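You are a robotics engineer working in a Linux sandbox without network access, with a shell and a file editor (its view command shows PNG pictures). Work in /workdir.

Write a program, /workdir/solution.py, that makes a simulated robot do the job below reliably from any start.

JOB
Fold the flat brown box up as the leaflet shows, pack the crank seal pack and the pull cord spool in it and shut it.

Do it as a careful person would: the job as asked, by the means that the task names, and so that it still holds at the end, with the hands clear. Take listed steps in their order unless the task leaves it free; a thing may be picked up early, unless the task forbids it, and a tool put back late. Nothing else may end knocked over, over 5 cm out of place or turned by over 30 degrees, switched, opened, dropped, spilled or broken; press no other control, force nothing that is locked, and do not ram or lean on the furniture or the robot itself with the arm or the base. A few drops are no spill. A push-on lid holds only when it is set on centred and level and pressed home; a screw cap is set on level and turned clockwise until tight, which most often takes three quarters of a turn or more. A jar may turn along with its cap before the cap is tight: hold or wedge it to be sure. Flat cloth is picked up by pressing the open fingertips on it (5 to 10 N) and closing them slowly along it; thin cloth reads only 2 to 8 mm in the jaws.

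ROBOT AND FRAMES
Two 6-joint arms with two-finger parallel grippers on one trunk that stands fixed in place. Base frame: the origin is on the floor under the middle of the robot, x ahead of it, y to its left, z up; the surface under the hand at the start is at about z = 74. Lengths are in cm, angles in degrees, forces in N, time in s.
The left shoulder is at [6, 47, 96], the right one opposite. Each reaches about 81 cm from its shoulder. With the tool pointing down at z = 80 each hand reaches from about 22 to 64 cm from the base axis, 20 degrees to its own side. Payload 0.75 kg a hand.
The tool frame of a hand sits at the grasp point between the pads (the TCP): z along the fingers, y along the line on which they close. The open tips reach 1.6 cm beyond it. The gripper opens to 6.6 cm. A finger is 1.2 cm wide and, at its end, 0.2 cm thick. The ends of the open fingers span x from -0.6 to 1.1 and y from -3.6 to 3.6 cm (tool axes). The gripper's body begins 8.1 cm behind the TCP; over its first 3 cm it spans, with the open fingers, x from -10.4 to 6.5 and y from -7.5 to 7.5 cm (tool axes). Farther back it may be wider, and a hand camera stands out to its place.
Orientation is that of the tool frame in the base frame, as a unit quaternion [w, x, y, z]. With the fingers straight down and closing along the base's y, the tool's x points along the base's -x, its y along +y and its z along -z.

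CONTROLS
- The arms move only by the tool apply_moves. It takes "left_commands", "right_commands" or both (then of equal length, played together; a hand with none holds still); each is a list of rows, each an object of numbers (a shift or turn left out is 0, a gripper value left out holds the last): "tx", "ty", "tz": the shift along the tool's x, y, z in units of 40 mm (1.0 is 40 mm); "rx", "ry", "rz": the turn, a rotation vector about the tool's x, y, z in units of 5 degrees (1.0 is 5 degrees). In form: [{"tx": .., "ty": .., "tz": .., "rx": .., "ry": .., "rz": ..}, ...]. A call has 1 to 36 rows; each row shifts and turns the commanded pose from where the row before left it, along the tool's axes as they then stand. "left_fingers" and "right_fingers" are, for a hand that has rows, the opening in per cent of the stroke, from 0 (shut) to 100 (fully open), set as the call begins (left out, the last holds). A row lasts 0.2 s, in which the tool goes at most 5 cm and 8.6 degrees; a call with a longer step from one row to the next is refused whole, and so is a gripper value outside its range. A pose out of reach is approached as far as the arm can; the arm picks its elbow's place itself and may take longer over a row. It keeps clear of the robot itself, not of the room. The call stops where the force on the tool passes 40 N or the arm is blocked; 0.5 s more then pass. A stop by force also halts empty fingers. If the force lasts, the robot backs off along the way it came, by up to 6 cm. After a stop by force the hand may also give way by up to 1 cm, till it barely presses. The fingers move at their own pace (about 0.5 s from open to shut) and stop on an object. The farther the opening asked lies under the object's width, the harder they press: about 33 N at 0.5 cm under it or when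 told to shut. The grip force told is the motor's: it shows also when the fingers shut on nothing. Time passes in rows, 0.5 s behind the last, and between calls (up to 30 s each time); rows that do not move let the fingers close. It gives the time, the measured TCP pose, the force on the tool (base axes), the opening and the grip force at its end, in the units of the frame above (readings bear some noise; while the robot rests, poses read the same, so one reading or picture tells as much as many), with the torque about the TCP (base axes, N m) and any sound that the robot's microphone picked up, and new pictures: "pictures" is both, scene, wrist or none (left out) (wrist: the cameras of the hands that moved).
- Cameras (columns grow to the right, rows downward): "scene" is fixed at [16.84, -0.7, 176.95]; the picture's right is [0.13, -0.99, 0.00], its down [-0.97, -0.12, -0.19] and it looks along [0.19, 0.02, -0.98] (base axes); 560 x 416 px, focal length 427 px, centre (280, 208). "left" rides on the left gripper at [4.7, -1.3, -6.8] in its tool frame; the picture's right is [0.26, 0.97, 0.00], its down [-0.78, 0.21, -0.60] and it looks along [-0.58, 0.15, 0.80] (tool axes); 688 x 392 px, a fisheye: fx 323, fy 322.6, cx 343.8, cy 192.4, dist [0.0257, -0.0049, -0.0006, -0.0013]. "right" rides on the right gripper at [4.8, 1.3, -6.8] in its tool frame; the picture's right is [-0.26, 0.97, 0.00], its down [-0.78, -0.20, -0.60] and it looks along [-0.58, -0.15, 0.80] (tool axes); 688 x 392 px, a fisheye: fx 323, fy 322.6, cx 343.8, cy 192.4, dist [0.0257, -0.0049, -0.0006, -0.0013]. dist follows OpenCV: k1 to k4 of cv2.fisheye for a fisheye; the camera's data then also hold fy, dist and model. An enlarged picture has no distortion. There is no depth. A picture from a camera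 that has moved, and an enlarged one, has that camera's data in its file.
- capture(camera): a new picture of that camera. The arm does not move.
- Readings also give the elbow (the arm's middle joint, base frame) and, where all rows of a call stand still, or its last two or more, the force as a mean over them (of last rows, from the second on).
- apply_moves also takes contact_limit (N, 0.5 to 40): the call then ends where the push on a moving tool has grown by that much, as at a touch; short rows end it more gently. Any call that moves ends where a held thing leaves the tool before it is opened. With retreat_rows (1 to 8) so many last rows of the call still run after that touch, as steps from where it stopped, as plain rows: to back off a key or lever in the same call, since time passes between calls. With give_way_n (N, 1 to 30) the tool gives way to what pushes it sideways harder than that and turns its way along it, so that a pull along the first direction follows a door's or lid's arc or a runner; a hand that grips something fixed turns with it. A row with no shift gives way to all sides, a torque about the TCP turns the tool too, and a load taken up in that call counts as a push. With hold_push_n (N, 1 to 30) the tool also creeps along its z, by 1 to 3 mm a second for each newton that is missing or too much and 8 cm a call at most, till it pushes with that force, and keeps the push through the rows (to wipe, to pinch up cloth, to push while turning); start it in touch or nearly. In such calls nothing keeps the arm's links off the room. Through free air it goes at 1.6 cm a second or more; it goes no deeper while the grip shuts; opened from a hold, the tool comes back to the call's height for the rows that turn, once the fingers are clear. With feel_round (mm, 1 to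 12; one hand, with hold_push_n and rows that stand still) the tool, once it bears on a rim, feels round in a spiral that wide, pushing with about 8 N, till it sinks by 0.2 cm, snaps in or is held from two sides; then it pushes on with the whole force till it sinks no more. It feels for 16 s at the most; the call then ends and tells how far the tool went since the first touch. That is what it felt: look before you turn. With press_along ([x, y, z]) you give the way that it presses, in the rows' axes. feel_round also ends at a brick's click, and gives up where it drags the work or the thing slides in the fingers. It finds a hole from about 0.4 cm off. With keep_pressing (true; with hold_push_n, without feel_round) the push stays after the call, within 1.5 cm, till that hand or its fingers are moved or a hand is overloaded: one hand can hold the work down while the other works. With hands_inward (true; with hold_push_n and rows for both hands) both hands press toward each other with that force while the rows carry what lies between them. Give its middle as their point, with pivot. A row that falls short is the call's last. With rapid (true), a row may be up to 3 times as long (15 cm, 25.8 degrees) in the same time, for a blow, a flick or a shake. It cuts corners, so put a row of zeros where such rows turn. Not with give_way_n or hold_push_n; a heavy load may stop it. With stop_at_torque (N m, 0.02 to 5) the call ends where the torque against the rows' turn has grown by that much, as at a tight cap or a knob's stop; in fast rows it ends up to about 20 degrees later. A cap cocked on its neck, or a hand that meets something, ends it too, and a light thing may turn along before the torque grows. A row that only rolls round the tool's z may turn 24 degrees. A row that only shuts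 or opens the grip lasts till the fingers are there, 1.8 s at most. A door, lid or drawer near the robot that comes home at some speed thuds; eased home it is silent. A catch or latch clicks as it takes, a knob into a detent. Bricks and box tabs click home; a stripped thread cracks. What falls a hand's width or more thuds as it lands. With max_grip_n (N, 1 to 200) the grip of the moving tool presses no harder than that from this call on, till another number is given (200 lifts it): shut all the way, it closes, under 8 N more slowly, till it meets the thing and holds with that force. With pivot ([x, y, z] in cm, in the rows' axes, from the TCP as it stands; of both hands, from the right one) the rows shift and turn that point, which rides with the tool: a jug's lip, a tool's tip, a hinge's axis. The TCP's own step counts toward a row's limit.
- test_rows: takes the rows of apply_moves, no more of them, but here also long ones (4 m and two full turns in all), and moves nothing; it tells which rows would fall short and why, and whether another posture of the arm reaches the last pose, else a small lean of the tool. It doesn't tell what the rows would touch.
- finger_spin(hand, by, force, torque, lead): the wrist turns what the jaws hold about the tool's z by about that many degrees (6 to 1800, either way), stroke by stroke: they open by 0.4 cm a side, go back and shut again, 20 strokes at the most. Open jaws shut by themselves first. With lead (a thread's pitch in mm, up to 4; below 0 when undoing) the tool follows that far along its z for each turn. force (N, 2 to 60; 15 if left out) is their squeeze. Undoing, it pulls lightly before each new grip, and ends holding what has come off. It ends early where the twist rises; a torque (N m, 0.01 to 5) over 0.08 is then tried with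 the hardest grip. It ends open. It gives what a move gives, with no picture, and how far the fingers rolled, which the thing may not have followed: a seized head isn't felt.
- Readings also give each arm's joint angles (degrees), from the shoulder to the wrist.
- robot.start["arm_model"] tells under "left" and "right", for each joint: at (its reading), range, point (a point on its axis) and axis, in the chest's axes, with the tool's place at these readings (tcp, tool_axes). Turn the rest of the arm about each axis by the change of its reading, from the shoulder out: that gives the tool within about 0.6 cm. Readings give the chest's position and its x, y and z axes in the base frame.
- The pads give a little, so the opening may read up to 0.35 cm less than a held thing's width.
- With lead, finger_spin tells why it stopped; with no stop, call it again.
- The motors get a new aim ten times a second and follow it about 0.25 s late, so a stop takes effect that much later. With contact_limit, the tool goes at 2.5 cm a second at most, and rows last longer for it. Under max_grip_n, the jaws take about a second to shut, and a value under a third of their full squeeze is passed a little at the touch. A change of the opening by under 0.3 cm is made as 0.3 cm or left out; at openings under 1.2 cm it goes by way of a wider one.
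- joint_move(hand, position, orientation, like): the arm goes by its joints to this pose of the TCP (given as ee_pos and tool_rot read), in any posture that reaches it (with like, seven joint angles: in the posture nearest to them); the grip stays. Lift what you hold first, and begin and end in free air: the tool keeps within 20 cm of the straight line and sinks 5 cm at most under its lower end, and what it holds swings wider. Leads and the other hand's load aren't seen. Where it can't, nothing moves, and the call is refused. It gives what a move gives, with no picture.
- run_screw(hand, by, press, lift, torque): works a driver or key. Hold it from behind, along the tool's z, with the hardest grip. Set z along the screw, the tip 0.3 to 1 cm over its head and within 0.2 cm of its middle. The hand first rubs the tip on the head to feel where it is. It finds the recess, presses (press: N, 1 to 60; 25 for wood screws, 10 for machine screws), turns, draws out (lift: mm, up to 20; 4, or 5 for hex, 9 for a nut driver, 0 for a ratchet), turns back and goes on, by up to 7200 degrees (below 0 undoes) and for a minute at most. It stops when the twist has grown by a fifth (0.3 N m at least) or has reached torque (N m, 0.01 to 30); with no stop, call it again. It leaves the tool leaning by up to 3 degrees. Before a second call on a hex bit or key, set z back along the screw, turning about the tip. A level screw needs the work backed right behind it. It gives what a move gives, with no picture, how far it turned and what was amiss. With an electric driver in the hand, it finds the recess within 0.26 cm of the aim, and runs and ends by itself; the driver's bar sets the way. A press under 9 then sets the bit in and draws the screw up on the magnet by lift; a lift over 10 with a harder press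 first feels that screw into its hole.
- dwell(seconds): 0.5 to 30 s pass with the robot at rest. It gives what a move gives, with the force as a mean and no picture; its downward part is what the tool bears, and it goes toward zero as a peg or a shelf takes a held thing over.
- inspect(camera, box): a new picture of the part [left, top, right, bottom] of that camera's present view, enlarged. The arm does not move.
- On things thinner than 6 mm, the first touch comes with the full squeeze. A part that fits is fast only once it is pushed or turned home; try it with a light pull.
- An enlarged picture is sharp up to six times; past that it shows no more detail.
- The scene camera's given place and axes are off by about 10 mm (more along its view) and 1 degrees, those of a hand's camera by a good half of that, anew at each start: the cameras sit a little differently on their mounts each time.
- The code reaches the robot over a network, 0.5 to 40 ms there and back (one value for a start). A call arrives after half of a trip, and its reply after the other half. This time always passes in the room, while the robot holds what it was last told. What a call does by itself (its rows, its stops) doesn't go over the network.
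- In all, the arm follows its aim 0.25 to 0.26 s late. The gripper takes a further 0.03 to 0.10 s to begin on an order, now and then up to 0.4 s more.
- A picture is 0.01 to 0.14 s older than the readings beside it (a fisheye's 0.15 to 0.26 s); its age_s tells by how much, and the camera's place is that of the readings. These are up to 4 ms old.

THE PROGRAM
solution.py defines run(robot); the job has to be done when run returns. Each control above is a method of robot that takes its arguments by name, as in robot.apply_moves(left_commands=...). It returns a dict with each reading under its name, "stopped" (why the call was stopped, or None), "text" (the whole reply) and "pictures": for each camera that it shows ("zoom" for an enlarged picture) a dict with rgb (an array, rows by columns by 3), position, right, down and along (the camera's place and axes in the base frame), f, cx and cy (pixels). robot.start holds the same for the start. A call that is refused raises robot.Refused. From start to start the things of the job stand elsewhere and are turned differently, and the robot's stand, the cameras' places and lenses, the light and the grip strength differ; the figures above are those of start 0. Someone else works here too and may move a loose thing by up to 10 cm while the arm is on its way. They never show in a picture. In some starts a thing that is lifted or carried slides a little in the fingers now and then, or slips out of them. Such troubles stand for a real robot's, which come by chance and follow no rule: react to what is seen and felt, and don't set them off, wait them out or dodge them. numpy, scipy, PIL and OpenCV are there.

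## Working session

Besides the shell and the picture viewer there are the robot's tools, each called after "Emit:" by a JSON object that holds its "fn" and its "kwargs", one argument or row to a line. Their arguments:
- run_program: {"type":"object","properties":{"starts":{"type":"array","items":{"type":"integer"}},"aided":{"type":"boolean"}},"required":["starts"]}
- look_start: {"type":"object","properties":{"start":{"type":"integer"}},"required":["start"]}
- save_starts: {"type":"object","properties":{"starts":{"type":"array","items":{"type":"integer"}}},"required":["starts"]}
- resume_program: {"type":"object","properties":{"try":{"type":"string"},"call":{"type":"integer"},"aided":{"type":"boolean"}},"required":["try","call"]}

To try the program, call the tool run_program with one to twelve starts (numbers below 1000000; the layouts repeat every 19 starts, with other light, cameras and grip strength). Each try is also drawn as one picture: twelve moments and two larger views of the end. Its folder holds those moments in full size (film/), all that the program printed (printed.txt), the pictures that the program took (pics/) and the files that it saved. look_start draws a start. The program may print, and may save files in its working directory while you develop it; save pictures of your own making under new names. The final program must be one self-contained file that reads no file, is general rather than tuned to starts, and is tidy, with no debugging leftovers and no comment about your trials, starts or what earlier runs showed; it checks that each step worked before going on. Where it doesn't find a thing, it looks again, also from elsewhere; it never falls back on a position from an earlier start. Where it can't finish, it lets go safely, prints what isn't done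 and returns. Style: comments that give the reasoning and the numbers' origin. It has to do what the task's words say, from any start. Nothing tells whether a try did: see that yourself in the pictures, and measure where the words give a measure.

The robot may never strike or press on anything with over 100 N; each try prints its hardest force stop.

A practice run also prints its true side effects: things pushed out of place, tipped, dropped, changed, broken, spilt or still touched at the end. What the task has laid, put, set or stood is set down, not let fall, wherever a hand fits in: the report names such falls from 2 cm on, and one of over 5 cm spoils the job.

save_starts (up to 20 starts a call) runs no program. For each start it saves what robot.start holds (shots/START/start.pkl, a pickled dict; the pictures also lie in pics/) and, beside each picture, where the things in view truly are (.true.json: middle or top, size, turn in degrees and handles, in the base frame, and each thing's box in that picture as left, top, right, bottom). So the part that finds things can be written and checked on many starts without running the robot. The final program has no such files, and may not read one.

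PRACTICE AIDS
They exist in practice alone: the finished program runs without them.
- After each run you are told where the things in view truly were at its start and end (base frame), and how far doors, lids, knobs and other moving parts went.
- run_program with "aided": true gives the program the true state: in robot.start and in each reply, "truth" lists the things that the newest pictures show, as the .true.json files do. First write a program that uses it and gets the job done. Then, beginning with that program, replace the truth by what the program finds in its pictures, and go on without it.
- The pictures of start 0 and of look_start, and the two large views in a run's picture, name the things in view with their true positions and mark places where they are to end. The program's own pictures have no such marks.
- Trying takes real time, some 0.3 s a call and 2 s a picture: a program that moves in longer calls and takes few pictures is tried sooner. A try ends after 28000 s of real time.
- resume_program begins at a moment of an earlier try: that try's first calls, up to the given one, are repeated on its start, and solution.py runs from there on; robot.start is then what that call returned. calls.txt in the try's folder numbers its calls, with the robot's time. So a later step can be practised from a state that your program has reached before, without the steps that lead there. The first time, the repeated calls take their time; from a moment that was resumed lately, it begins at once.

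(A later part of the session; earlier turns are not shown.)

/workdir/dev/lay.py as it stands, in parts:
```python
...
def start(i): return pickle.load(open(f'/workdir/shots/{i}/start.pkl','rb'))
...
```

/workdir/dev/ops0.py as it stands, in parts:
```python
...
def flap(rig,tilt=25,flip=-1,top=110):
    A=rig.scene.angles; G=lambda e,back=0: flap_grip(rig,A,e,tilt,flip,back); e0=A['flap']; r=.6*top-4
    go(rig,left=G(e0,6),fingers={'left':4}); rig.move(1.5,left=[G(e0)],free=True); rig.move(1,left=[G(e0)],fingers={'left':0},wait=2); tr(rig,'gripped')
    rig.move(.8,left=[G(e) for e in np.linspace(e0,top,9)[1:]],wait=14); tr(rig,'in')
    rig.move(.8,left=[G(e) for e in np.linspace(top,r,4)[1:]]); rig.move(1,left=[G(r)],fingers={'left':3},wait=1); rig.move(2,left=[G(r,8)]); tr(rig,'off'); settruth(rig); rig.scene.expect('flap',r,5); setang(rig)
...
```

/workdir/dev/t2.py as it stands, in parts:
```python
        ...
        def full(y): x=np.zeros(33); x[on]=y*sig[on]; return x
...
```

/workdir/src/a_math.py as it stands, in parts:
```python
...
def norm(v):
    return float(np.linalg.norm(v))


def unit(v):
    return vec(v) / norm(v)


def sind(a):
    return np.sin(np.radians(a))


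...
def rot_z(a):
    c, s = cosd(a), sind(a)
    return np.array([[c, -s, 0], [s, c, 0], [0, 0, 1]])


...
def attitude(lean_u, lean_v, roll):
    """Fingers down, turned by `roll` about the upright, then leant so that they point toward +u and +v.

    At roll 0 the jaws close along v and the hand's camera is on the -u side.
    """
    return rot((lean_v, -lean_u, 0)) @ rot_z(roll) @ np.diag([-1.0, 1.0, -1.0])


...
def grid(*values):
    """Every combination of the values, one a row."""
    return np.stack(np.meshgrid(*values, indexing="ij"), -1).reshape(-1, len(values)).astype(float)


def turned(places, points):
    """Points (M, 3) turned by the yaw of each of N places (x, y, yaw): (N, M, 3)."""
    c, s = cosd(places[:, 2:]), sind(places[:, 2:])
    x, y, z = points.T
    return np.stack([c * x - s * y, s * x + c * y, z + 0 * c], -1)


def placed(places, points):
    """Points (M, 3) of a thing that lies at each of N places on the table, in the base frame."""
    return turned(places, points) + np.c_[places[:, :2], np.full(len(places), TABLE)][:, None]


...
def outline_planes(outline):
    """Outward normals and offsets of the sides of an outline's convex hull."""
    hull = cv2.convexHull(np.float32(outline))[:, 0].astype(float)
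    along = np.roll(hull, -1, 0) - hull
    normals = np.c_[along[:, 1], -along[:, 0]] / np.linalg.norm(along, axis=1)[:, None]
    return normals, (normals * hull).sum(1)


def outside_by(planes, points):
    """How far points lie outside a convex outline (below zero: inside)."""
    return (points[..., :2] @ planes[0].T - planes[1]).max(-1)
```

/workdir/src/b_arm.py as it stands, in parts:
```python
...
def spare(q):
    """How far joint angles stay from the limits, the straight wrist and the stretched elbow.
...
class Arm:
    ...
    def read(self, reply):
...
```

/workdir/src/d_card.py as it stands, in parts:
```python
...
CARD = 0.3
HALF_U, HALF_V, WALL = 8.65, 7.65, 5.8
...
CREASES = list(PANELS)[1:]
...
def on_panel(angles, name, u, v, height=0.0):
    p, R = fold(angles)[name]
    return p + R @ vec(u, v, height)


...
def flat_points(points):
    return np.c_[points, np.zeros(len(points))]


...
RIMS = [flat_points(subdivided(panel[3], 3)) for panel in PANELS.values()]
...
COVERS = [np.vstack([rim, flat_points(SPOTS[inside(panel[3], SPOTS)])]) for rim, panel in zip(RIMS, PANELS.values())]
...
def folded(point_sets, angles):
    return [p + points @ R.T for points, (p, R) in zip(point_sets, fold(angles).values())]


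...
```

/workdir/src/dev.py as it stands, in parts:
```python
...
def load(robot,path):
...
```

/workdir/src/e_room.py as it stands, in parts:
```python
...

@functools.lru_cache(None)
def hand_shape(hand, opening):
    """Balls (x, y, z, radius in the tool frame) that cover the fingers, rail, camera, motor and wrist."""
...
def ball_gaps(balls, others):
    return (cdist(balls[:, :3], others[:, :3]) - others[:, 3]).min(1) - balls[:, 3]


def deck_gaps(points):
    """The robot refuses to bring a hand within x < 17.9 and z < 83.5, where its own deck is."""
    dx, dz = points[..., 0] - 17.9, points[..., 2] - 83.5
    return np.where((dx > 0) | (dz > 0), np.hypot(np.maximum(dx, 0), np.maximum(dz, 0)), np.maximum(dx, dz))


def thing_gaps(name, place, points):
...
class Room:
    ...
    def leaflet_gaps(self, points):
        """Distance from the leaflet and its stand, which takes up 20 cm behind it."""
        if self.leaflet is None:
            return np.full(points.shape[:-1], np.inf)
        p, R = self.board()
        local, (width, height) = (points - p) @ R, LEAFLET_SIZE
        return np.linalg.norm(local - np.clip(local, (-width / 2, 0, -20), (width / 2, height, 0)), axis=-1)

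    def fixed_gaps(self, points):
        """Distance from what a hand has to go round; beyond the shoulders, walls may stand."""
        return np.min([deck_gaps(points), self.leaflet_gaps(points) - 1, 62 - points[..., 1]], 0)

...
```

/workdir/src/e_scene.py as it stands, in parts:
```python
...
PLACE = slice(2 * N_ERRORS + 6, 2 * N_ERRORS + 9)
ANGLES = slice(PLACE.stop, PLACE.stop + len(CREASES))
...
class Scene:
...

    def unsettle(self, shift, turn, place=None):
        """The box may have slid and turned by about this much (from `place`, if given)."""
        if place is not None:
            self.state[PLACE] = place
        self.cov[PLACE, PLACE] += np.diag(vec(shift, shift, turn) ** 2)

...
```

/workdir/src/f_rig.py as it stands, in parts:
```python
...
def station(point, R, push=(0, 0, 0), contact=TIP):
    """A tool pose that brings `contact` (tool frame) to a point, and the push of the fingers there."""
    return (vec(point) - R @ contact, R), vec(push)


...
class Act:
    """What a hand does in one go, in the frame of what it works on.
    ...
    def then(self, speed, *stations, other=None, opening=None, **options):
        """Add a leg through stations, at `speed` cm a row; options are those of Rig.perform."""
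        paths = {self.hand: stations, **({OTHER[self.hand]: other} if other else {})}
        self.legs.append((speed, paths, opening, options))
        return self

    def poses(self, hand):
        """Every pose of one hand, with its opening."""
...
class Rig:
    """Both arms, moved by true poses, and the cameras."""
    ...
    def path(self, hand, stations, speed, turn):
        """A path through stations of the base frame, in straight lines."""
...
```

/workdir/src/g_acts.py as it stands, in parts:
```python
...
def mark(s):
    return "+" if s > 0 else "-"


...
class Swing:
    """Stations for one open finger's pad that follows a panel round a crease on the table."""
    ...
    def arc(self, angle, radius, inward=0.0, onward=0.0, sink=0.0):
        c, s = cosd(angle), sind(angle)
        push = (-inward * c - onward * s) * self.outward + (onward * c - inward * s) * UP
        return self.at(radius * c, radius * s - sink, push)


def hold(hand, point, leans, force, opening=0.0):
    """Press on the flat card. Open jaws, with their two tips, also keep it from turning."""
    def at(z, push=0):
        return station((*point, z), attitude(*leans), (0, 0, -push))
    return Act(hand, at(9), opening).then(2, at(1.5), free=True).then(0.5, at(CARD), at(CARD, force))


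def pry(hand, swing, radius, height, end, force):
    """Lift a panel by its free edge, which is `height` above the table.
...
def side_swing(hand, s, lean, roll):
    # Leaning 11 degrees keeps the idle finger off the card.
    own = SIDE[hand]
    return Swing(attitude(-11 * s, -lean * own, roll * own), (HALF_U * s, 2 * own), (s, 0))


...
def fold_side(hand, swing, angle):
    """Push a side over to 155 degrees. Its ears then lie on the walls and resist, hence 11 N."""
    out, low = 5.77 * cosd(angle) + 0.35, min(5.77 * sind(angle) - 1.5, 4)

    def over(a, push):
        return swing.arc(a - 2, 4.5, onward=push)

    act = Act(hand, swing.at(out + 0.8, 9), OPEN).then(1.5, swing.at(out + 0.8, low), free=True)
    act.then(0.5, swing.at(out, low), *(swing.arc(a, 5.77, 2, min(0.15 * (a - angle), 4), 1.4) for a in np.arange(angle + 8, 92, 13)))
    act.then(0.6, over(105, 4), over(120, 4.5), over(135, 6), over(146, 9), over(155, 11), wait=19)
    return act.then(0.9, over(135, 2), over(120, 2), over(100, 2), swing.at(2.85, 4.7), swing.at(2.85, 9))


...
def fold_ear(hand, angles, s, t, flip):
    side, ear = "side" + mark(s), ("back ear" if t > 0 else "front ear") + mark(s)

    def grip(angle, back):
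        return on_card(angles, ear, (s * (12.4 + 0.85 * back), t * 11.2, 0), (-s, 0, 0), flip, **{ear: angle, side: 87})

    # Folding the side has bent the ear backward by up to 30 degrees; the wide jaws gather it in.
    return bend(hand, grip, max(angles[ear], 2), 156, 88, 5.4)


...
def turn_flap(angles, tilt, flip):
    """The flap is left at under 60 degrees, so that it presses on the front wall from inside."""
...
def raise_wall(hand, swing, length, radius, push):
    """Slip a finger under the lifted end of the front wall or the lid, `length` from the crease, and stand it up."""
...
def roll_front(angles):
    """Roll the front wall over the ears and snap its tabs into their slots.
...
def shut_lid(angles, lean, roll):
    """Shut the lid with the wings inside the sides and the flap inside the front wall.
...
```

```bash
cd /workdir && python3 - <<'E'
s=open('src/g_acts.py').read()
s=s.replace("swing.arc(a - 2, 4.5, onward=push)","swing.arc(a - 3.5, 4.55, onward=push)").replace("over(155, 11)","over(154, 10.5)").replace("over to 155 degrees. Its ears then lie on the walls and resist, hence 11 N.","over to 154 degrees. Its ears then lie on the walls and resist, hence 10 N.")
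s=s.replace("def hold(","@functools.lru_cache(None)\ndef hold(")
s+='''

def above_thing(tilt, z, spot=(0, 0, 0)):
    """The jaws across a thing's width, z above its foot; `tilt` leans the hand along its length."""
    return station((spot[0], spot[1], z + 0.5 * abs(sind(tilt))), rot_z(spot[2]) @ attitude(tilt, 0, 0))


# The pack is 5 wide and the spool 5.2; the pads give by up to 0.35.
ONE_THING = (4.3, 5.6)
# Carrying heights of the fingertips: clear of the other thing, and of the box's walls.
CARRY_LOW, CARRY_HIGH = 3.7, 8.0


def pick_up(hand, tilt, floor):
    act = Act(hand, above_thing(tilt, CARRY_HIGH), OPEN).then(1.5, above_thing(tilt, floor + 3), free=True)
    act.then(0.5, above_thing(tilt, floor + 0.45), contact_limit=20)
    return act.then(1, opening=0, wait=6, max_grip_n=25, grip=ONE_THING)


def set_down(hand, tilt, floor, spot=(0, 0, 0)):
    act = Act(hand, above_thing(tilt, CARRY_HIGH, spot), 5.2)
    act.then(1.2, above_thing(tilt, floor + 1.8, spot), grip=ONE_THING).then(0.4, above_thing(tilt, floor + 0.35, spot), wait=1)
    return act.then(1, opening=6.2, wait=3, max_grip_n=200).then(1.2, above_thing(tilt, CARRY_HIGH + 1, spot))
'''
open('src/g_acts.py','w').write(s)
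s=open('src/e_scene.py').read()
s=s.replace('''    def unsettle(''','''    def loosen(self, spread, creases):
        """These creases may have moved by about this much."""
        for crease in creases:
            i = ANGLES.start + CREASES.index(crease)
            self.cov[i, i] += spread ** 2

    def unsettle(''')
open('src/e_scene.py','w').write(s)
E
cat > src/h_steps.py <<'E'
from g_acts import *  #dev


# ---------------------------------------------------------------- the leaflet's steps

class Step:
    """One step of the job.

    ways(angles) lists the ways to do it, the best first, as (hold or None, act). `result` has
    the angles that it should leave, first those of the creases that it works on (`worked` of
    them), which are then measured to `within` degrees. gain(angles) is how far the step has
    got; it is repeated till that reaches `wanted`, and after `tries` goes `least` will do.
    """

    def __init__(self, name, ways, result, wanted, least=None, gain=None, worked=1, within=2.5, tries=4):
        self.name, self.ways, self.result, self.within, self.tries = name, ways, result, within, tries
        self.creases = list(result)[:worked]
        self.gain = gain or (lambda angles: angles[self.creases[0]])
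        self.wanted, self.least = wanted, wanted if least is None else least


def side_steps(s):
    side, name = "side" + mark(s), "the far side" if s > 0 else "the near side"

    def ways(stroke):
        return lambda angles: [
            (hold(OTHER[hand], (-3.5 * s, -3 * own), leans, 22), stroke(hand, side_swing(hand, s, lean, roll), angles[side]))
            for lean in (18, 33) for roll in (-90, 90) for hand, own in SIDE.items()
            for leans in ((3 + 7 * s, 32 * own, 0), (15, 48 * own, 90 * own))]

    # Under 86 degrees, the ears stand in the way of the front wall's roll.
    return [Step("lift " + name, ways(lift_side), {side: 32}, 25, within=4, tries=7),
            Step("fold up " + name, ways(fold_side), {side: 88, "front ear" + mark(s): -22, "back ear" + mark(s): -22},
                 86, 83, within=1, tries=3)]


def ear_step(s, t):
    def ways(angles):
        holds = {"left": [hold("left", (0, 15), (0, -25, 0), 15), hold("left", (-3 * s, 22), (10, -35, 0), 15)],
                 "right": [hold("right", (0, -15), (0, 25, 0), 15), hold("right", (-4 * s, -18), (10, 40, 90), 15)]}
        acts = [fold_ear(hand, angles, s, t, flip) for hand in HANDS for flip in (1, -1)]
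        return [(holds[OTHER[act.hand]][i], act) for i in (0, 1) for act in acts]

    # Once in, an ear is card against card to the cameras: they only show that it is no longer out.
    ear = ("back ear" if t > 0 else "front ear") + mark(s)
    return Step(f"fold in the {'far' if s > 0 else 'near'} {ear[:-1]}", ways, {ear: 87}, 70, within=None)


def edge_height(panel, v):
    return lambda angles: on_panel(angles, panel, 0, v)[2] - CARD / 2


def front_steps():
    held = hold("left", (0, 4.5), (0, -40, 0), 20)
    height = edge_height("inner", -19.77)

    def lift(angles):
        # The inner wall bends at its two top creases, 6.2 cm from its edge.
        return [(held, pry("right", Swing(attitude(0, 14, 0), (0, -13.57), (0, -1)), 6.2, height(angles), 50, 12))]

    def stand(angles):
        return [(held, raise_wall("right", Swing(attitude(0, 40, 0), (0, -HALF_V), (0, -1)), 12.12, 9.5, 2.5))]

    return [Step("lift the front wall's edge", lift, {"top": 13, "inner": 3}, 1.0, gain=height, within=4, tries=7),
            Step("stand the front wall up", stand, {"front": 45, "top": 13, "inner": 3}, 33, within=4),
            Step(ROLL, lambda angles: [(held, roll_front(angles))], {"front": 90, "top": 83, "inner": 96}, 85, within=2)]


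def back_steps():
    holds = [hold("right", (0, -1), leans, 20) for leans in ((0, 15, 0), (15, 25, 0))]
    height = edge_height("flap", 32.67)

    def lift(angles):
        acts = [pry("left", Swing(attitude(0, -14, roll), (0, 27.17), (0, 1)), 5.5, height(angles), 45, 10.5) for roll in (0, 180)]
        return [(held, act) for act in acts for held in holds]

    def stand(angles):
        acts = [raise_wall("left", Swing(attitude(0, -35, roll), (0, HALF_V), (0, 1)), 25.02, 21.5, 1) for roll in (0, 180)]
        return [(held, act) for act in acts for held in holds]

    return [Step("lift the lid's edge", lift, {"flap": 16}, 1.0, gain=height, within=4, tries=7),
            Step("stand the back wall up", stand, {"back": 36, "flap": 17, "lid": 0}, 24, within=1.5)]


def lid_holds(v, force):
    return [hold("right", (0, v), (0, lean, roll), force, OPEN) for lean in (22, 31) for roll in (90, -90)]


def wing_steps(s):
    wing, name = "wing" + mark(s), "the far wing" if s > 0 else "the near wing"

    def ways(stroke, tilts):
        return lambda angles: [(held, act) for act in [stroke(angles, s, tilt, -1) for tilt in tilts] for held in lid_holds(1, 26)]

    return [Step("turn up " + name, ways(turn_wing, (30, 20) if s > 0 else (15, 25)), {wing: 65}, 52, within=4),
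            Step("fold in " + name, ways(pinch_wing, (14, 22)), {wing: 94.5, "back": 32}, 89.5, 86.5, within=1.5)]


def flap_step():
    def ways(angles):
        return [(held, act) for act in [turn_flap(angles, tilt, -1) for tilt in (25, 12, 35)] for held in lid_holds(-1.5, 22)]
    return Step("fold in the lid's flap", ways, {"flap": 57}, 45, within=3)


# Where the things go (u, v, turn): clear of each other, the fingers, the wings and the flap.
SPOTS_IN_BOX = {PACK: (-2.4, 0.4, 90), SPOOL: (3.9, 0.2, 0)}


def pack_step(name):
    u, v, turn = SPOTS_IN_BOX[name]
    acts = [set_down("right", tilt, CARD, (u, v, turn + flip)) for tilt in (0, 15, -15) for flip in (0, 180)]
    return Step(name, lambda angles: [(None, act) for act in acts], {}, 0)


def shut_step():
    return Step("shut the lid", lambda angles: [(None, shut_lid(angles, 48, roll)) for roll in (90, -90)],
                {"lid": 91, "back": 89, "flap": 86}, 176, 172, gain=lambda angles: angles["lid"] + angles["back"],
                worked=2, within=2, tries=3)


ROLL = "roll the front wall over the ears"


def all_steps(first_side):
    return [*side_steps(first_side), *side_steps(-first_side), *(ear_step(s, t) for t in (-1, 1) for s in (1, -1)),
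            *front_steps(), *back_steps(), *wing_steps(1), *wing_steps(-1), flap_step(),
            pack_step(PACK), pack_step(SPOOL), shut_step()]
E
cat > src/i_plan.py <<'E'
from h_steps import *  #dev


# ---------------------------------------------------------------- where to work
#
# The arms reach each step only with the box in some places, so it is slid about between steps.
# Margins are in cm, below 0 where something can't be done. Sliding the box once costs 1.

PLACES = grid(np.arange(23, 52, 1.5), np.arange(-14, 31, 2), np.arange(-45, 46, 7.5))
COMPASS = np.array([unit(d) for d in grid(*[range(-2, 3)] * 3) if d.any()])
PARKING_COST = 1.3


def outermost(balls):
    return balls[np.unique((balls[:, :3] @ COMPASS.T + balls[:, 3:]).argmax(0))]


def strain(margin):
    return np.where(margin < 0, np.inf, 0.08 * np.maximum(3 - margin, 0) ** 2)


def apart(a, b):
    """How far places lie apart; 3 degrees count as 1 cm."""
    return np.linalg.norm((a - b) / (1, 1, 3), axis=-1)


class Planner:
    def __init__(self, rig):
        self.rig, self.room = rig, rig.room
        self.maps, self.things = {}, {}

    def reach(self, hand, poses, places):
        """Margins of the joints through these poses of a thing, for each of its places."""
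        arm, margins = self.rig.arms[hand], np.full(len(places), np.inf)
        alive, q = np.arange(len(places)), None
        for (p, R), _ in poses:
            some = places[alive]
            q = arm.ik((placed(some, p[None])[:, 0], turned(some, R.T).swapaxes(1, 2)), q)
            margins[alive] = np.minimum(margins[alive], spare(q - arm.errors[:6]) - 0.5)
            keep = margins[alive] >= 0
            alive, q = alive[keep], q[keep]
        return margins

    def thing_margins(self, balls, places):
        """Margins from each loose thing, as a row for each."""
        balls = balls[balls[:, 2] - balls[:, 3] < 3]
        points = placed(places, balls[:, :3])
        return np.array([(thing_gaps(*thing, points) - balls[:, 3]).min(1, initial=99) - 1.3
                         for thing in self.room.things.items()]).reshape(-1, len(places))

    def act_margins(self, act, places):
        """An act's margins for the arms and what is fixed, and those from the loose things."""
        margins, loose = np.full(len(places), np.inf), np.full((len(self.room.things), len(places)), np.inf)
        for hand in act.starts:
            margins = np.minimum(margins, self.reach(hand, act.poses(hand), places))
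            alive, balls = margins >= 0, act.balls(hand)
            if alive.any():
                loose[:, alive] = np.minimum(loose[:, alive], self.thing_margins(balls, places[alive]))
                balls = outermost(balls) if alive.sum() > 50 else balls
                gaps = self.room.fixed_gaps(placed(places[alive], balls[:, :3])) - balls[:, 3]
                margins[alive] = np.minimum(margins[alive], gaps.min(1) - 0.3)
        return margins, loose

    def on_table_by(self, points, places):
        return -outside_by(self.room.table, placed(places, points)).max(1)

    def card_margins(self, angles, places):
        """The same for the box itself. Flat card may hang over the table's edge or lie under the deck."""
        balls = flat_points(np.vstack(folded(COVERS, angles)))
        margins = np.minimum(self.on_table_by(RIMS[0], places) + 3,
                             self.room.leaflet_gaps(placed(places, outermost(balls)[:, :3])).min(1) - 0.5)
        high = balls[balls[:, 2] > 2.3]
        if len(high):
            margins = np.minimum(margins, deck_gaps(placed(places, outermost(high)[:, :3])).min(1) - 0.5)
        thin = balls[np.unique(np.round(balls / 2.5), axis=0, return_index=True)[1]]
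        return margins, self.thing_margins(thin, places)

    def weigh(self, step, angles, places):
        """The ways to do a step, their costs at each place, and which things lie in their way."""
        before, after = self.card_margins(angles, places), self.card_margins({**angles, **step.result}, places)
        card, card_loose = np.minimum(before[0], after[0]), np.minimum(before[1], after[1])
        some = card >= 0
        ways, costs, blocked, known = [], [], [], {}
        for held, act in step.ways(angles):
            if held and ball_gaps(held.balls(held.hand, -1), act.balls(act.hand)).min() < 0.8:
                continue
            margins, loose = card.copy(), card_loose.copy()
            for part in filter(None, (held, act)):
                if part not in known:
                    known[part] = self.act_margins(part, places[some])
                margins[some] = np.minimum(margins[some], known[part][0])
                loose[:, some] = np.minimum(loose[:, some], known[part][1])
            if held:
                margins = np.minimum(margins, self.on_table_by(held.poses(held.hand)[-1][0][0][None], places) + 1)
            costs.append(strain(margins) + PARKING_COST * (loose < 0).sum(0) + 0.02 * len(ways))
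            ways.append((held, act))
            blocked.append(loose < 0)
        return ways, np.array(costs), blocked

    def outlook(self, steps, angles):
        """For each step, what it and all after it cost with the box at each of PLACES."""
        if any(norm((place - self.things.get(name, 0))[:2]) > 1.5 for name, place in self.room.things.items()):
            self.maps, self.things = {}, dict(self.room.things)
        for step in steps:
            if step not in self.maps:
                self.maps[step] = self.weigh(step, angles, PLACES)[1].min(0)
            angles = {**angles, **step.result}
        values = [np.zeros(len(PLACES))]
        for step in reversed(steps):
            values.insert(0, self.maps[step] + np.minimum(values[0], 1 + values[0].min()))
        return values

    @staticmethod
    def best_move(values, place):
        costs = 1 + values + 0.02 * apart(PLACES, place)
        return PLACES[costs.argmin()], costs.min()

    def itinerary(self, steps, angles, place):
        """The box's place for each step, and the cost of it all."""
        values = self.outlook(steps, angles)
        here = self.weigh(steps[0], angles, place[None])[1].min()
        places, total = [], None
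        for now, later in zip(values, values[1:]):
            nearest = apart(PLACES, place).argmin()
            staying = now[nearest] if places else here + min(later[nearest], 1 + later.min())
            target, moving = self.best_move(now, place)
            place = target if moving < staying else place
            total = min(moving, staying) if total is None else total
            places.append(place)
        return places, total
E
cat > dev/t11.py <<'E'
import sys; sys.path.insert(0,'/workdir/src'); sys.path.insert(0,'/workdir/dev')
import dev,lay,pickle
from i_plan import *
L=pickle.load(open('/workdir/dev/layouts0.pkl','rb'))
L[14]['table']=outline_planes(vec((18,-40),(75,-40),(75,60),(18,60)))
class RB: pass
def make(i):
    rb=RB(); rb.start=lay.start(i); rig=Rig(rb); l=L[i]
    rig.room.table,rig.room.leaflet,rig.room.things=l['table'],l['leaflet'],dict(l['things']); rig.scene.state[PLACE]=l['place']; return rig
if __name__=='__main__':
  for i in map(int,sys.argv[1:]):
    rig=make(i); P=Planner(rig); t=time.time(); steps=all_steps(1); A=rig.scene.angles
    alt=side_steps(-1)+side_steps(1)+steps[4:]
    res=[(P.itinerary(st,A,rig.scene.place),st) for st in (steps,alt)]
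    (places,total),st=min(res,key=lambda r:r[0][1])
    print('==',i,rig.scene.place,'cost',[round(float(r[0][1]),2) for r in res],'t %.1f'%(time.time()-t),'dead:',[s.name for s in st if np.isinf(P.maps[s].min())])
    last=rig.scene.place; out=''
    for s,p in zip(st,places):
        ways,c,b=P.weigh(s,A,p[None]); k=c[:,0].argmin(); A={**A,**s.result}
        if p is not last: out+='\n   ->%s '%p.tolist()
        out+='%s:%s%d/%.1f%s '%(''.join(w[:2] for w in s.name.split() if w!='the'),ways[k][1].hand[0].upper(),k,c[k,0],'!'*int(b[k].sum())); last=p
    print('   '+out)
E
python3 dev/t11.py 1 6
```

```text
== 1 [32.  11.5  2. ] cost [4.39, 4.5] t 20.6 dead: []
   
   ->[32.0, 11.5, 2.0] lifasi:L0/0.2 foupfasi:L0/0.2 
   ->[39.5, 8.0, 22.5] linesi:R2/0.0 foupnesi:R1/0.0 
   ->[33.5, 12.0, 7.5] foinfafrea:L2/0.7 foinnefrea:R0/0.2 foinfabaea:L1/0.0 foinnebaea:L0/inf lifrwaed:R0/0.0 stfrwaup:R0/0.0 
   ->[33.5, 0.0, -7.5] rofrwaovea:R0/0.0 lilied:L0/0.0 stbawaup:L0/0.0 tuupfawi:L4/0.1 foinfawi:L0/0.0 tuupnewi:L0/0.1 foinnewi:L0/0.0 foinlifl:L0/0.0 crsepa:R0/0.0 pucosp:R2/0.0 shli:L0/0.0 
== 6 [ 28.7   2.8 -16. ] cost [6.62, 8.94] t 16.5 dead: []
   
   ->[32.0, 8.0, 15.0] lifasi:L0/0.0 foupfasi:L0/0.0 
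   ->[38.0, 12.0, 22.5] linesi:R2/0.3 foupnesi:R1/0.3 
   ->[33.5, 0.0, 0.0] foinfafrea:R0/0.0 foinnefrea:R0/0.4 foinfabaea:L1/0.0 foinnebaea:L1/0.4 lifrwaed:R0/0.0 stfrwaup:R0/0.0 rofrwaovea:R0/0.0 lilied:L0/0.0 stbawaup:L0/0.1 
   ->[41.0, 0.0, 22.5] tuupfawi:L4/0.5 foinfawi:L0/0.1 
   ->[35.0, -4.0, -7.5] tuupnewi:L0/0.0 foinnewi:L0/0.0 foinlifl:L0/0.0 crsepa:R0/0.0 pucosp:R0/0.0 shli:L0/0.0 
```

```bash
cd /workdir && wc -l src/*.py && ls dev runs | head -100
```

```text
  150 src/a_math.py
  192 src/b_arm.py
  153 src/c_cam.py
  169 src/d_card.py
   91 src/dev.py
  120 src/e_find.py
   96 src/e_room.py
  196 src/e_scene.py
  253 src/f_rig.py
  286 src/g_acts.py
  127 src/h_steps.py
  130 src/i_plan.py
 1963 total
dev:
__pycache__
c1.py
cal3.pkl
cal4.pkl
core.py
d1.py
dry.py
dyn.py
dyn2.py
hand.py
kin0.py
last.sh
lay.py
layouts.pkl
layouts0.pkl
lib0.py
mont.py
ops0.py
rect.py
rect2.py
s1.py
t1.py
t10.py
t11.py
t2.py
t3.py
t4.py
t5.py
t6.py
t7.py
t8.py
t9.py
vis.py
waist.py

runs:
002_start1
003_start17
004_start1
005_start13
006_start3
006_start4
007_start1
008_start1
009_start1
009_start8
010_start1
010_start12
010_start4
010_start9
011_start1
012_start1
013_start1
014_start1
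015_start1
016_start1
017_start1
018_start1
019_start1
020_start1
021_start1
022_start1
023_start1
024_start1
025_start1
026_start1
027_start1
028_start1
029_start1
030_start1
031_start1
032_start1
033_start1
034_start1
035_start1
036_start1
037_start1
038_start1
039_start1
040_start1
041_start1
042_start1
043_start1
044_start1
045_start1
046_start1
047_start1
048_start1
```

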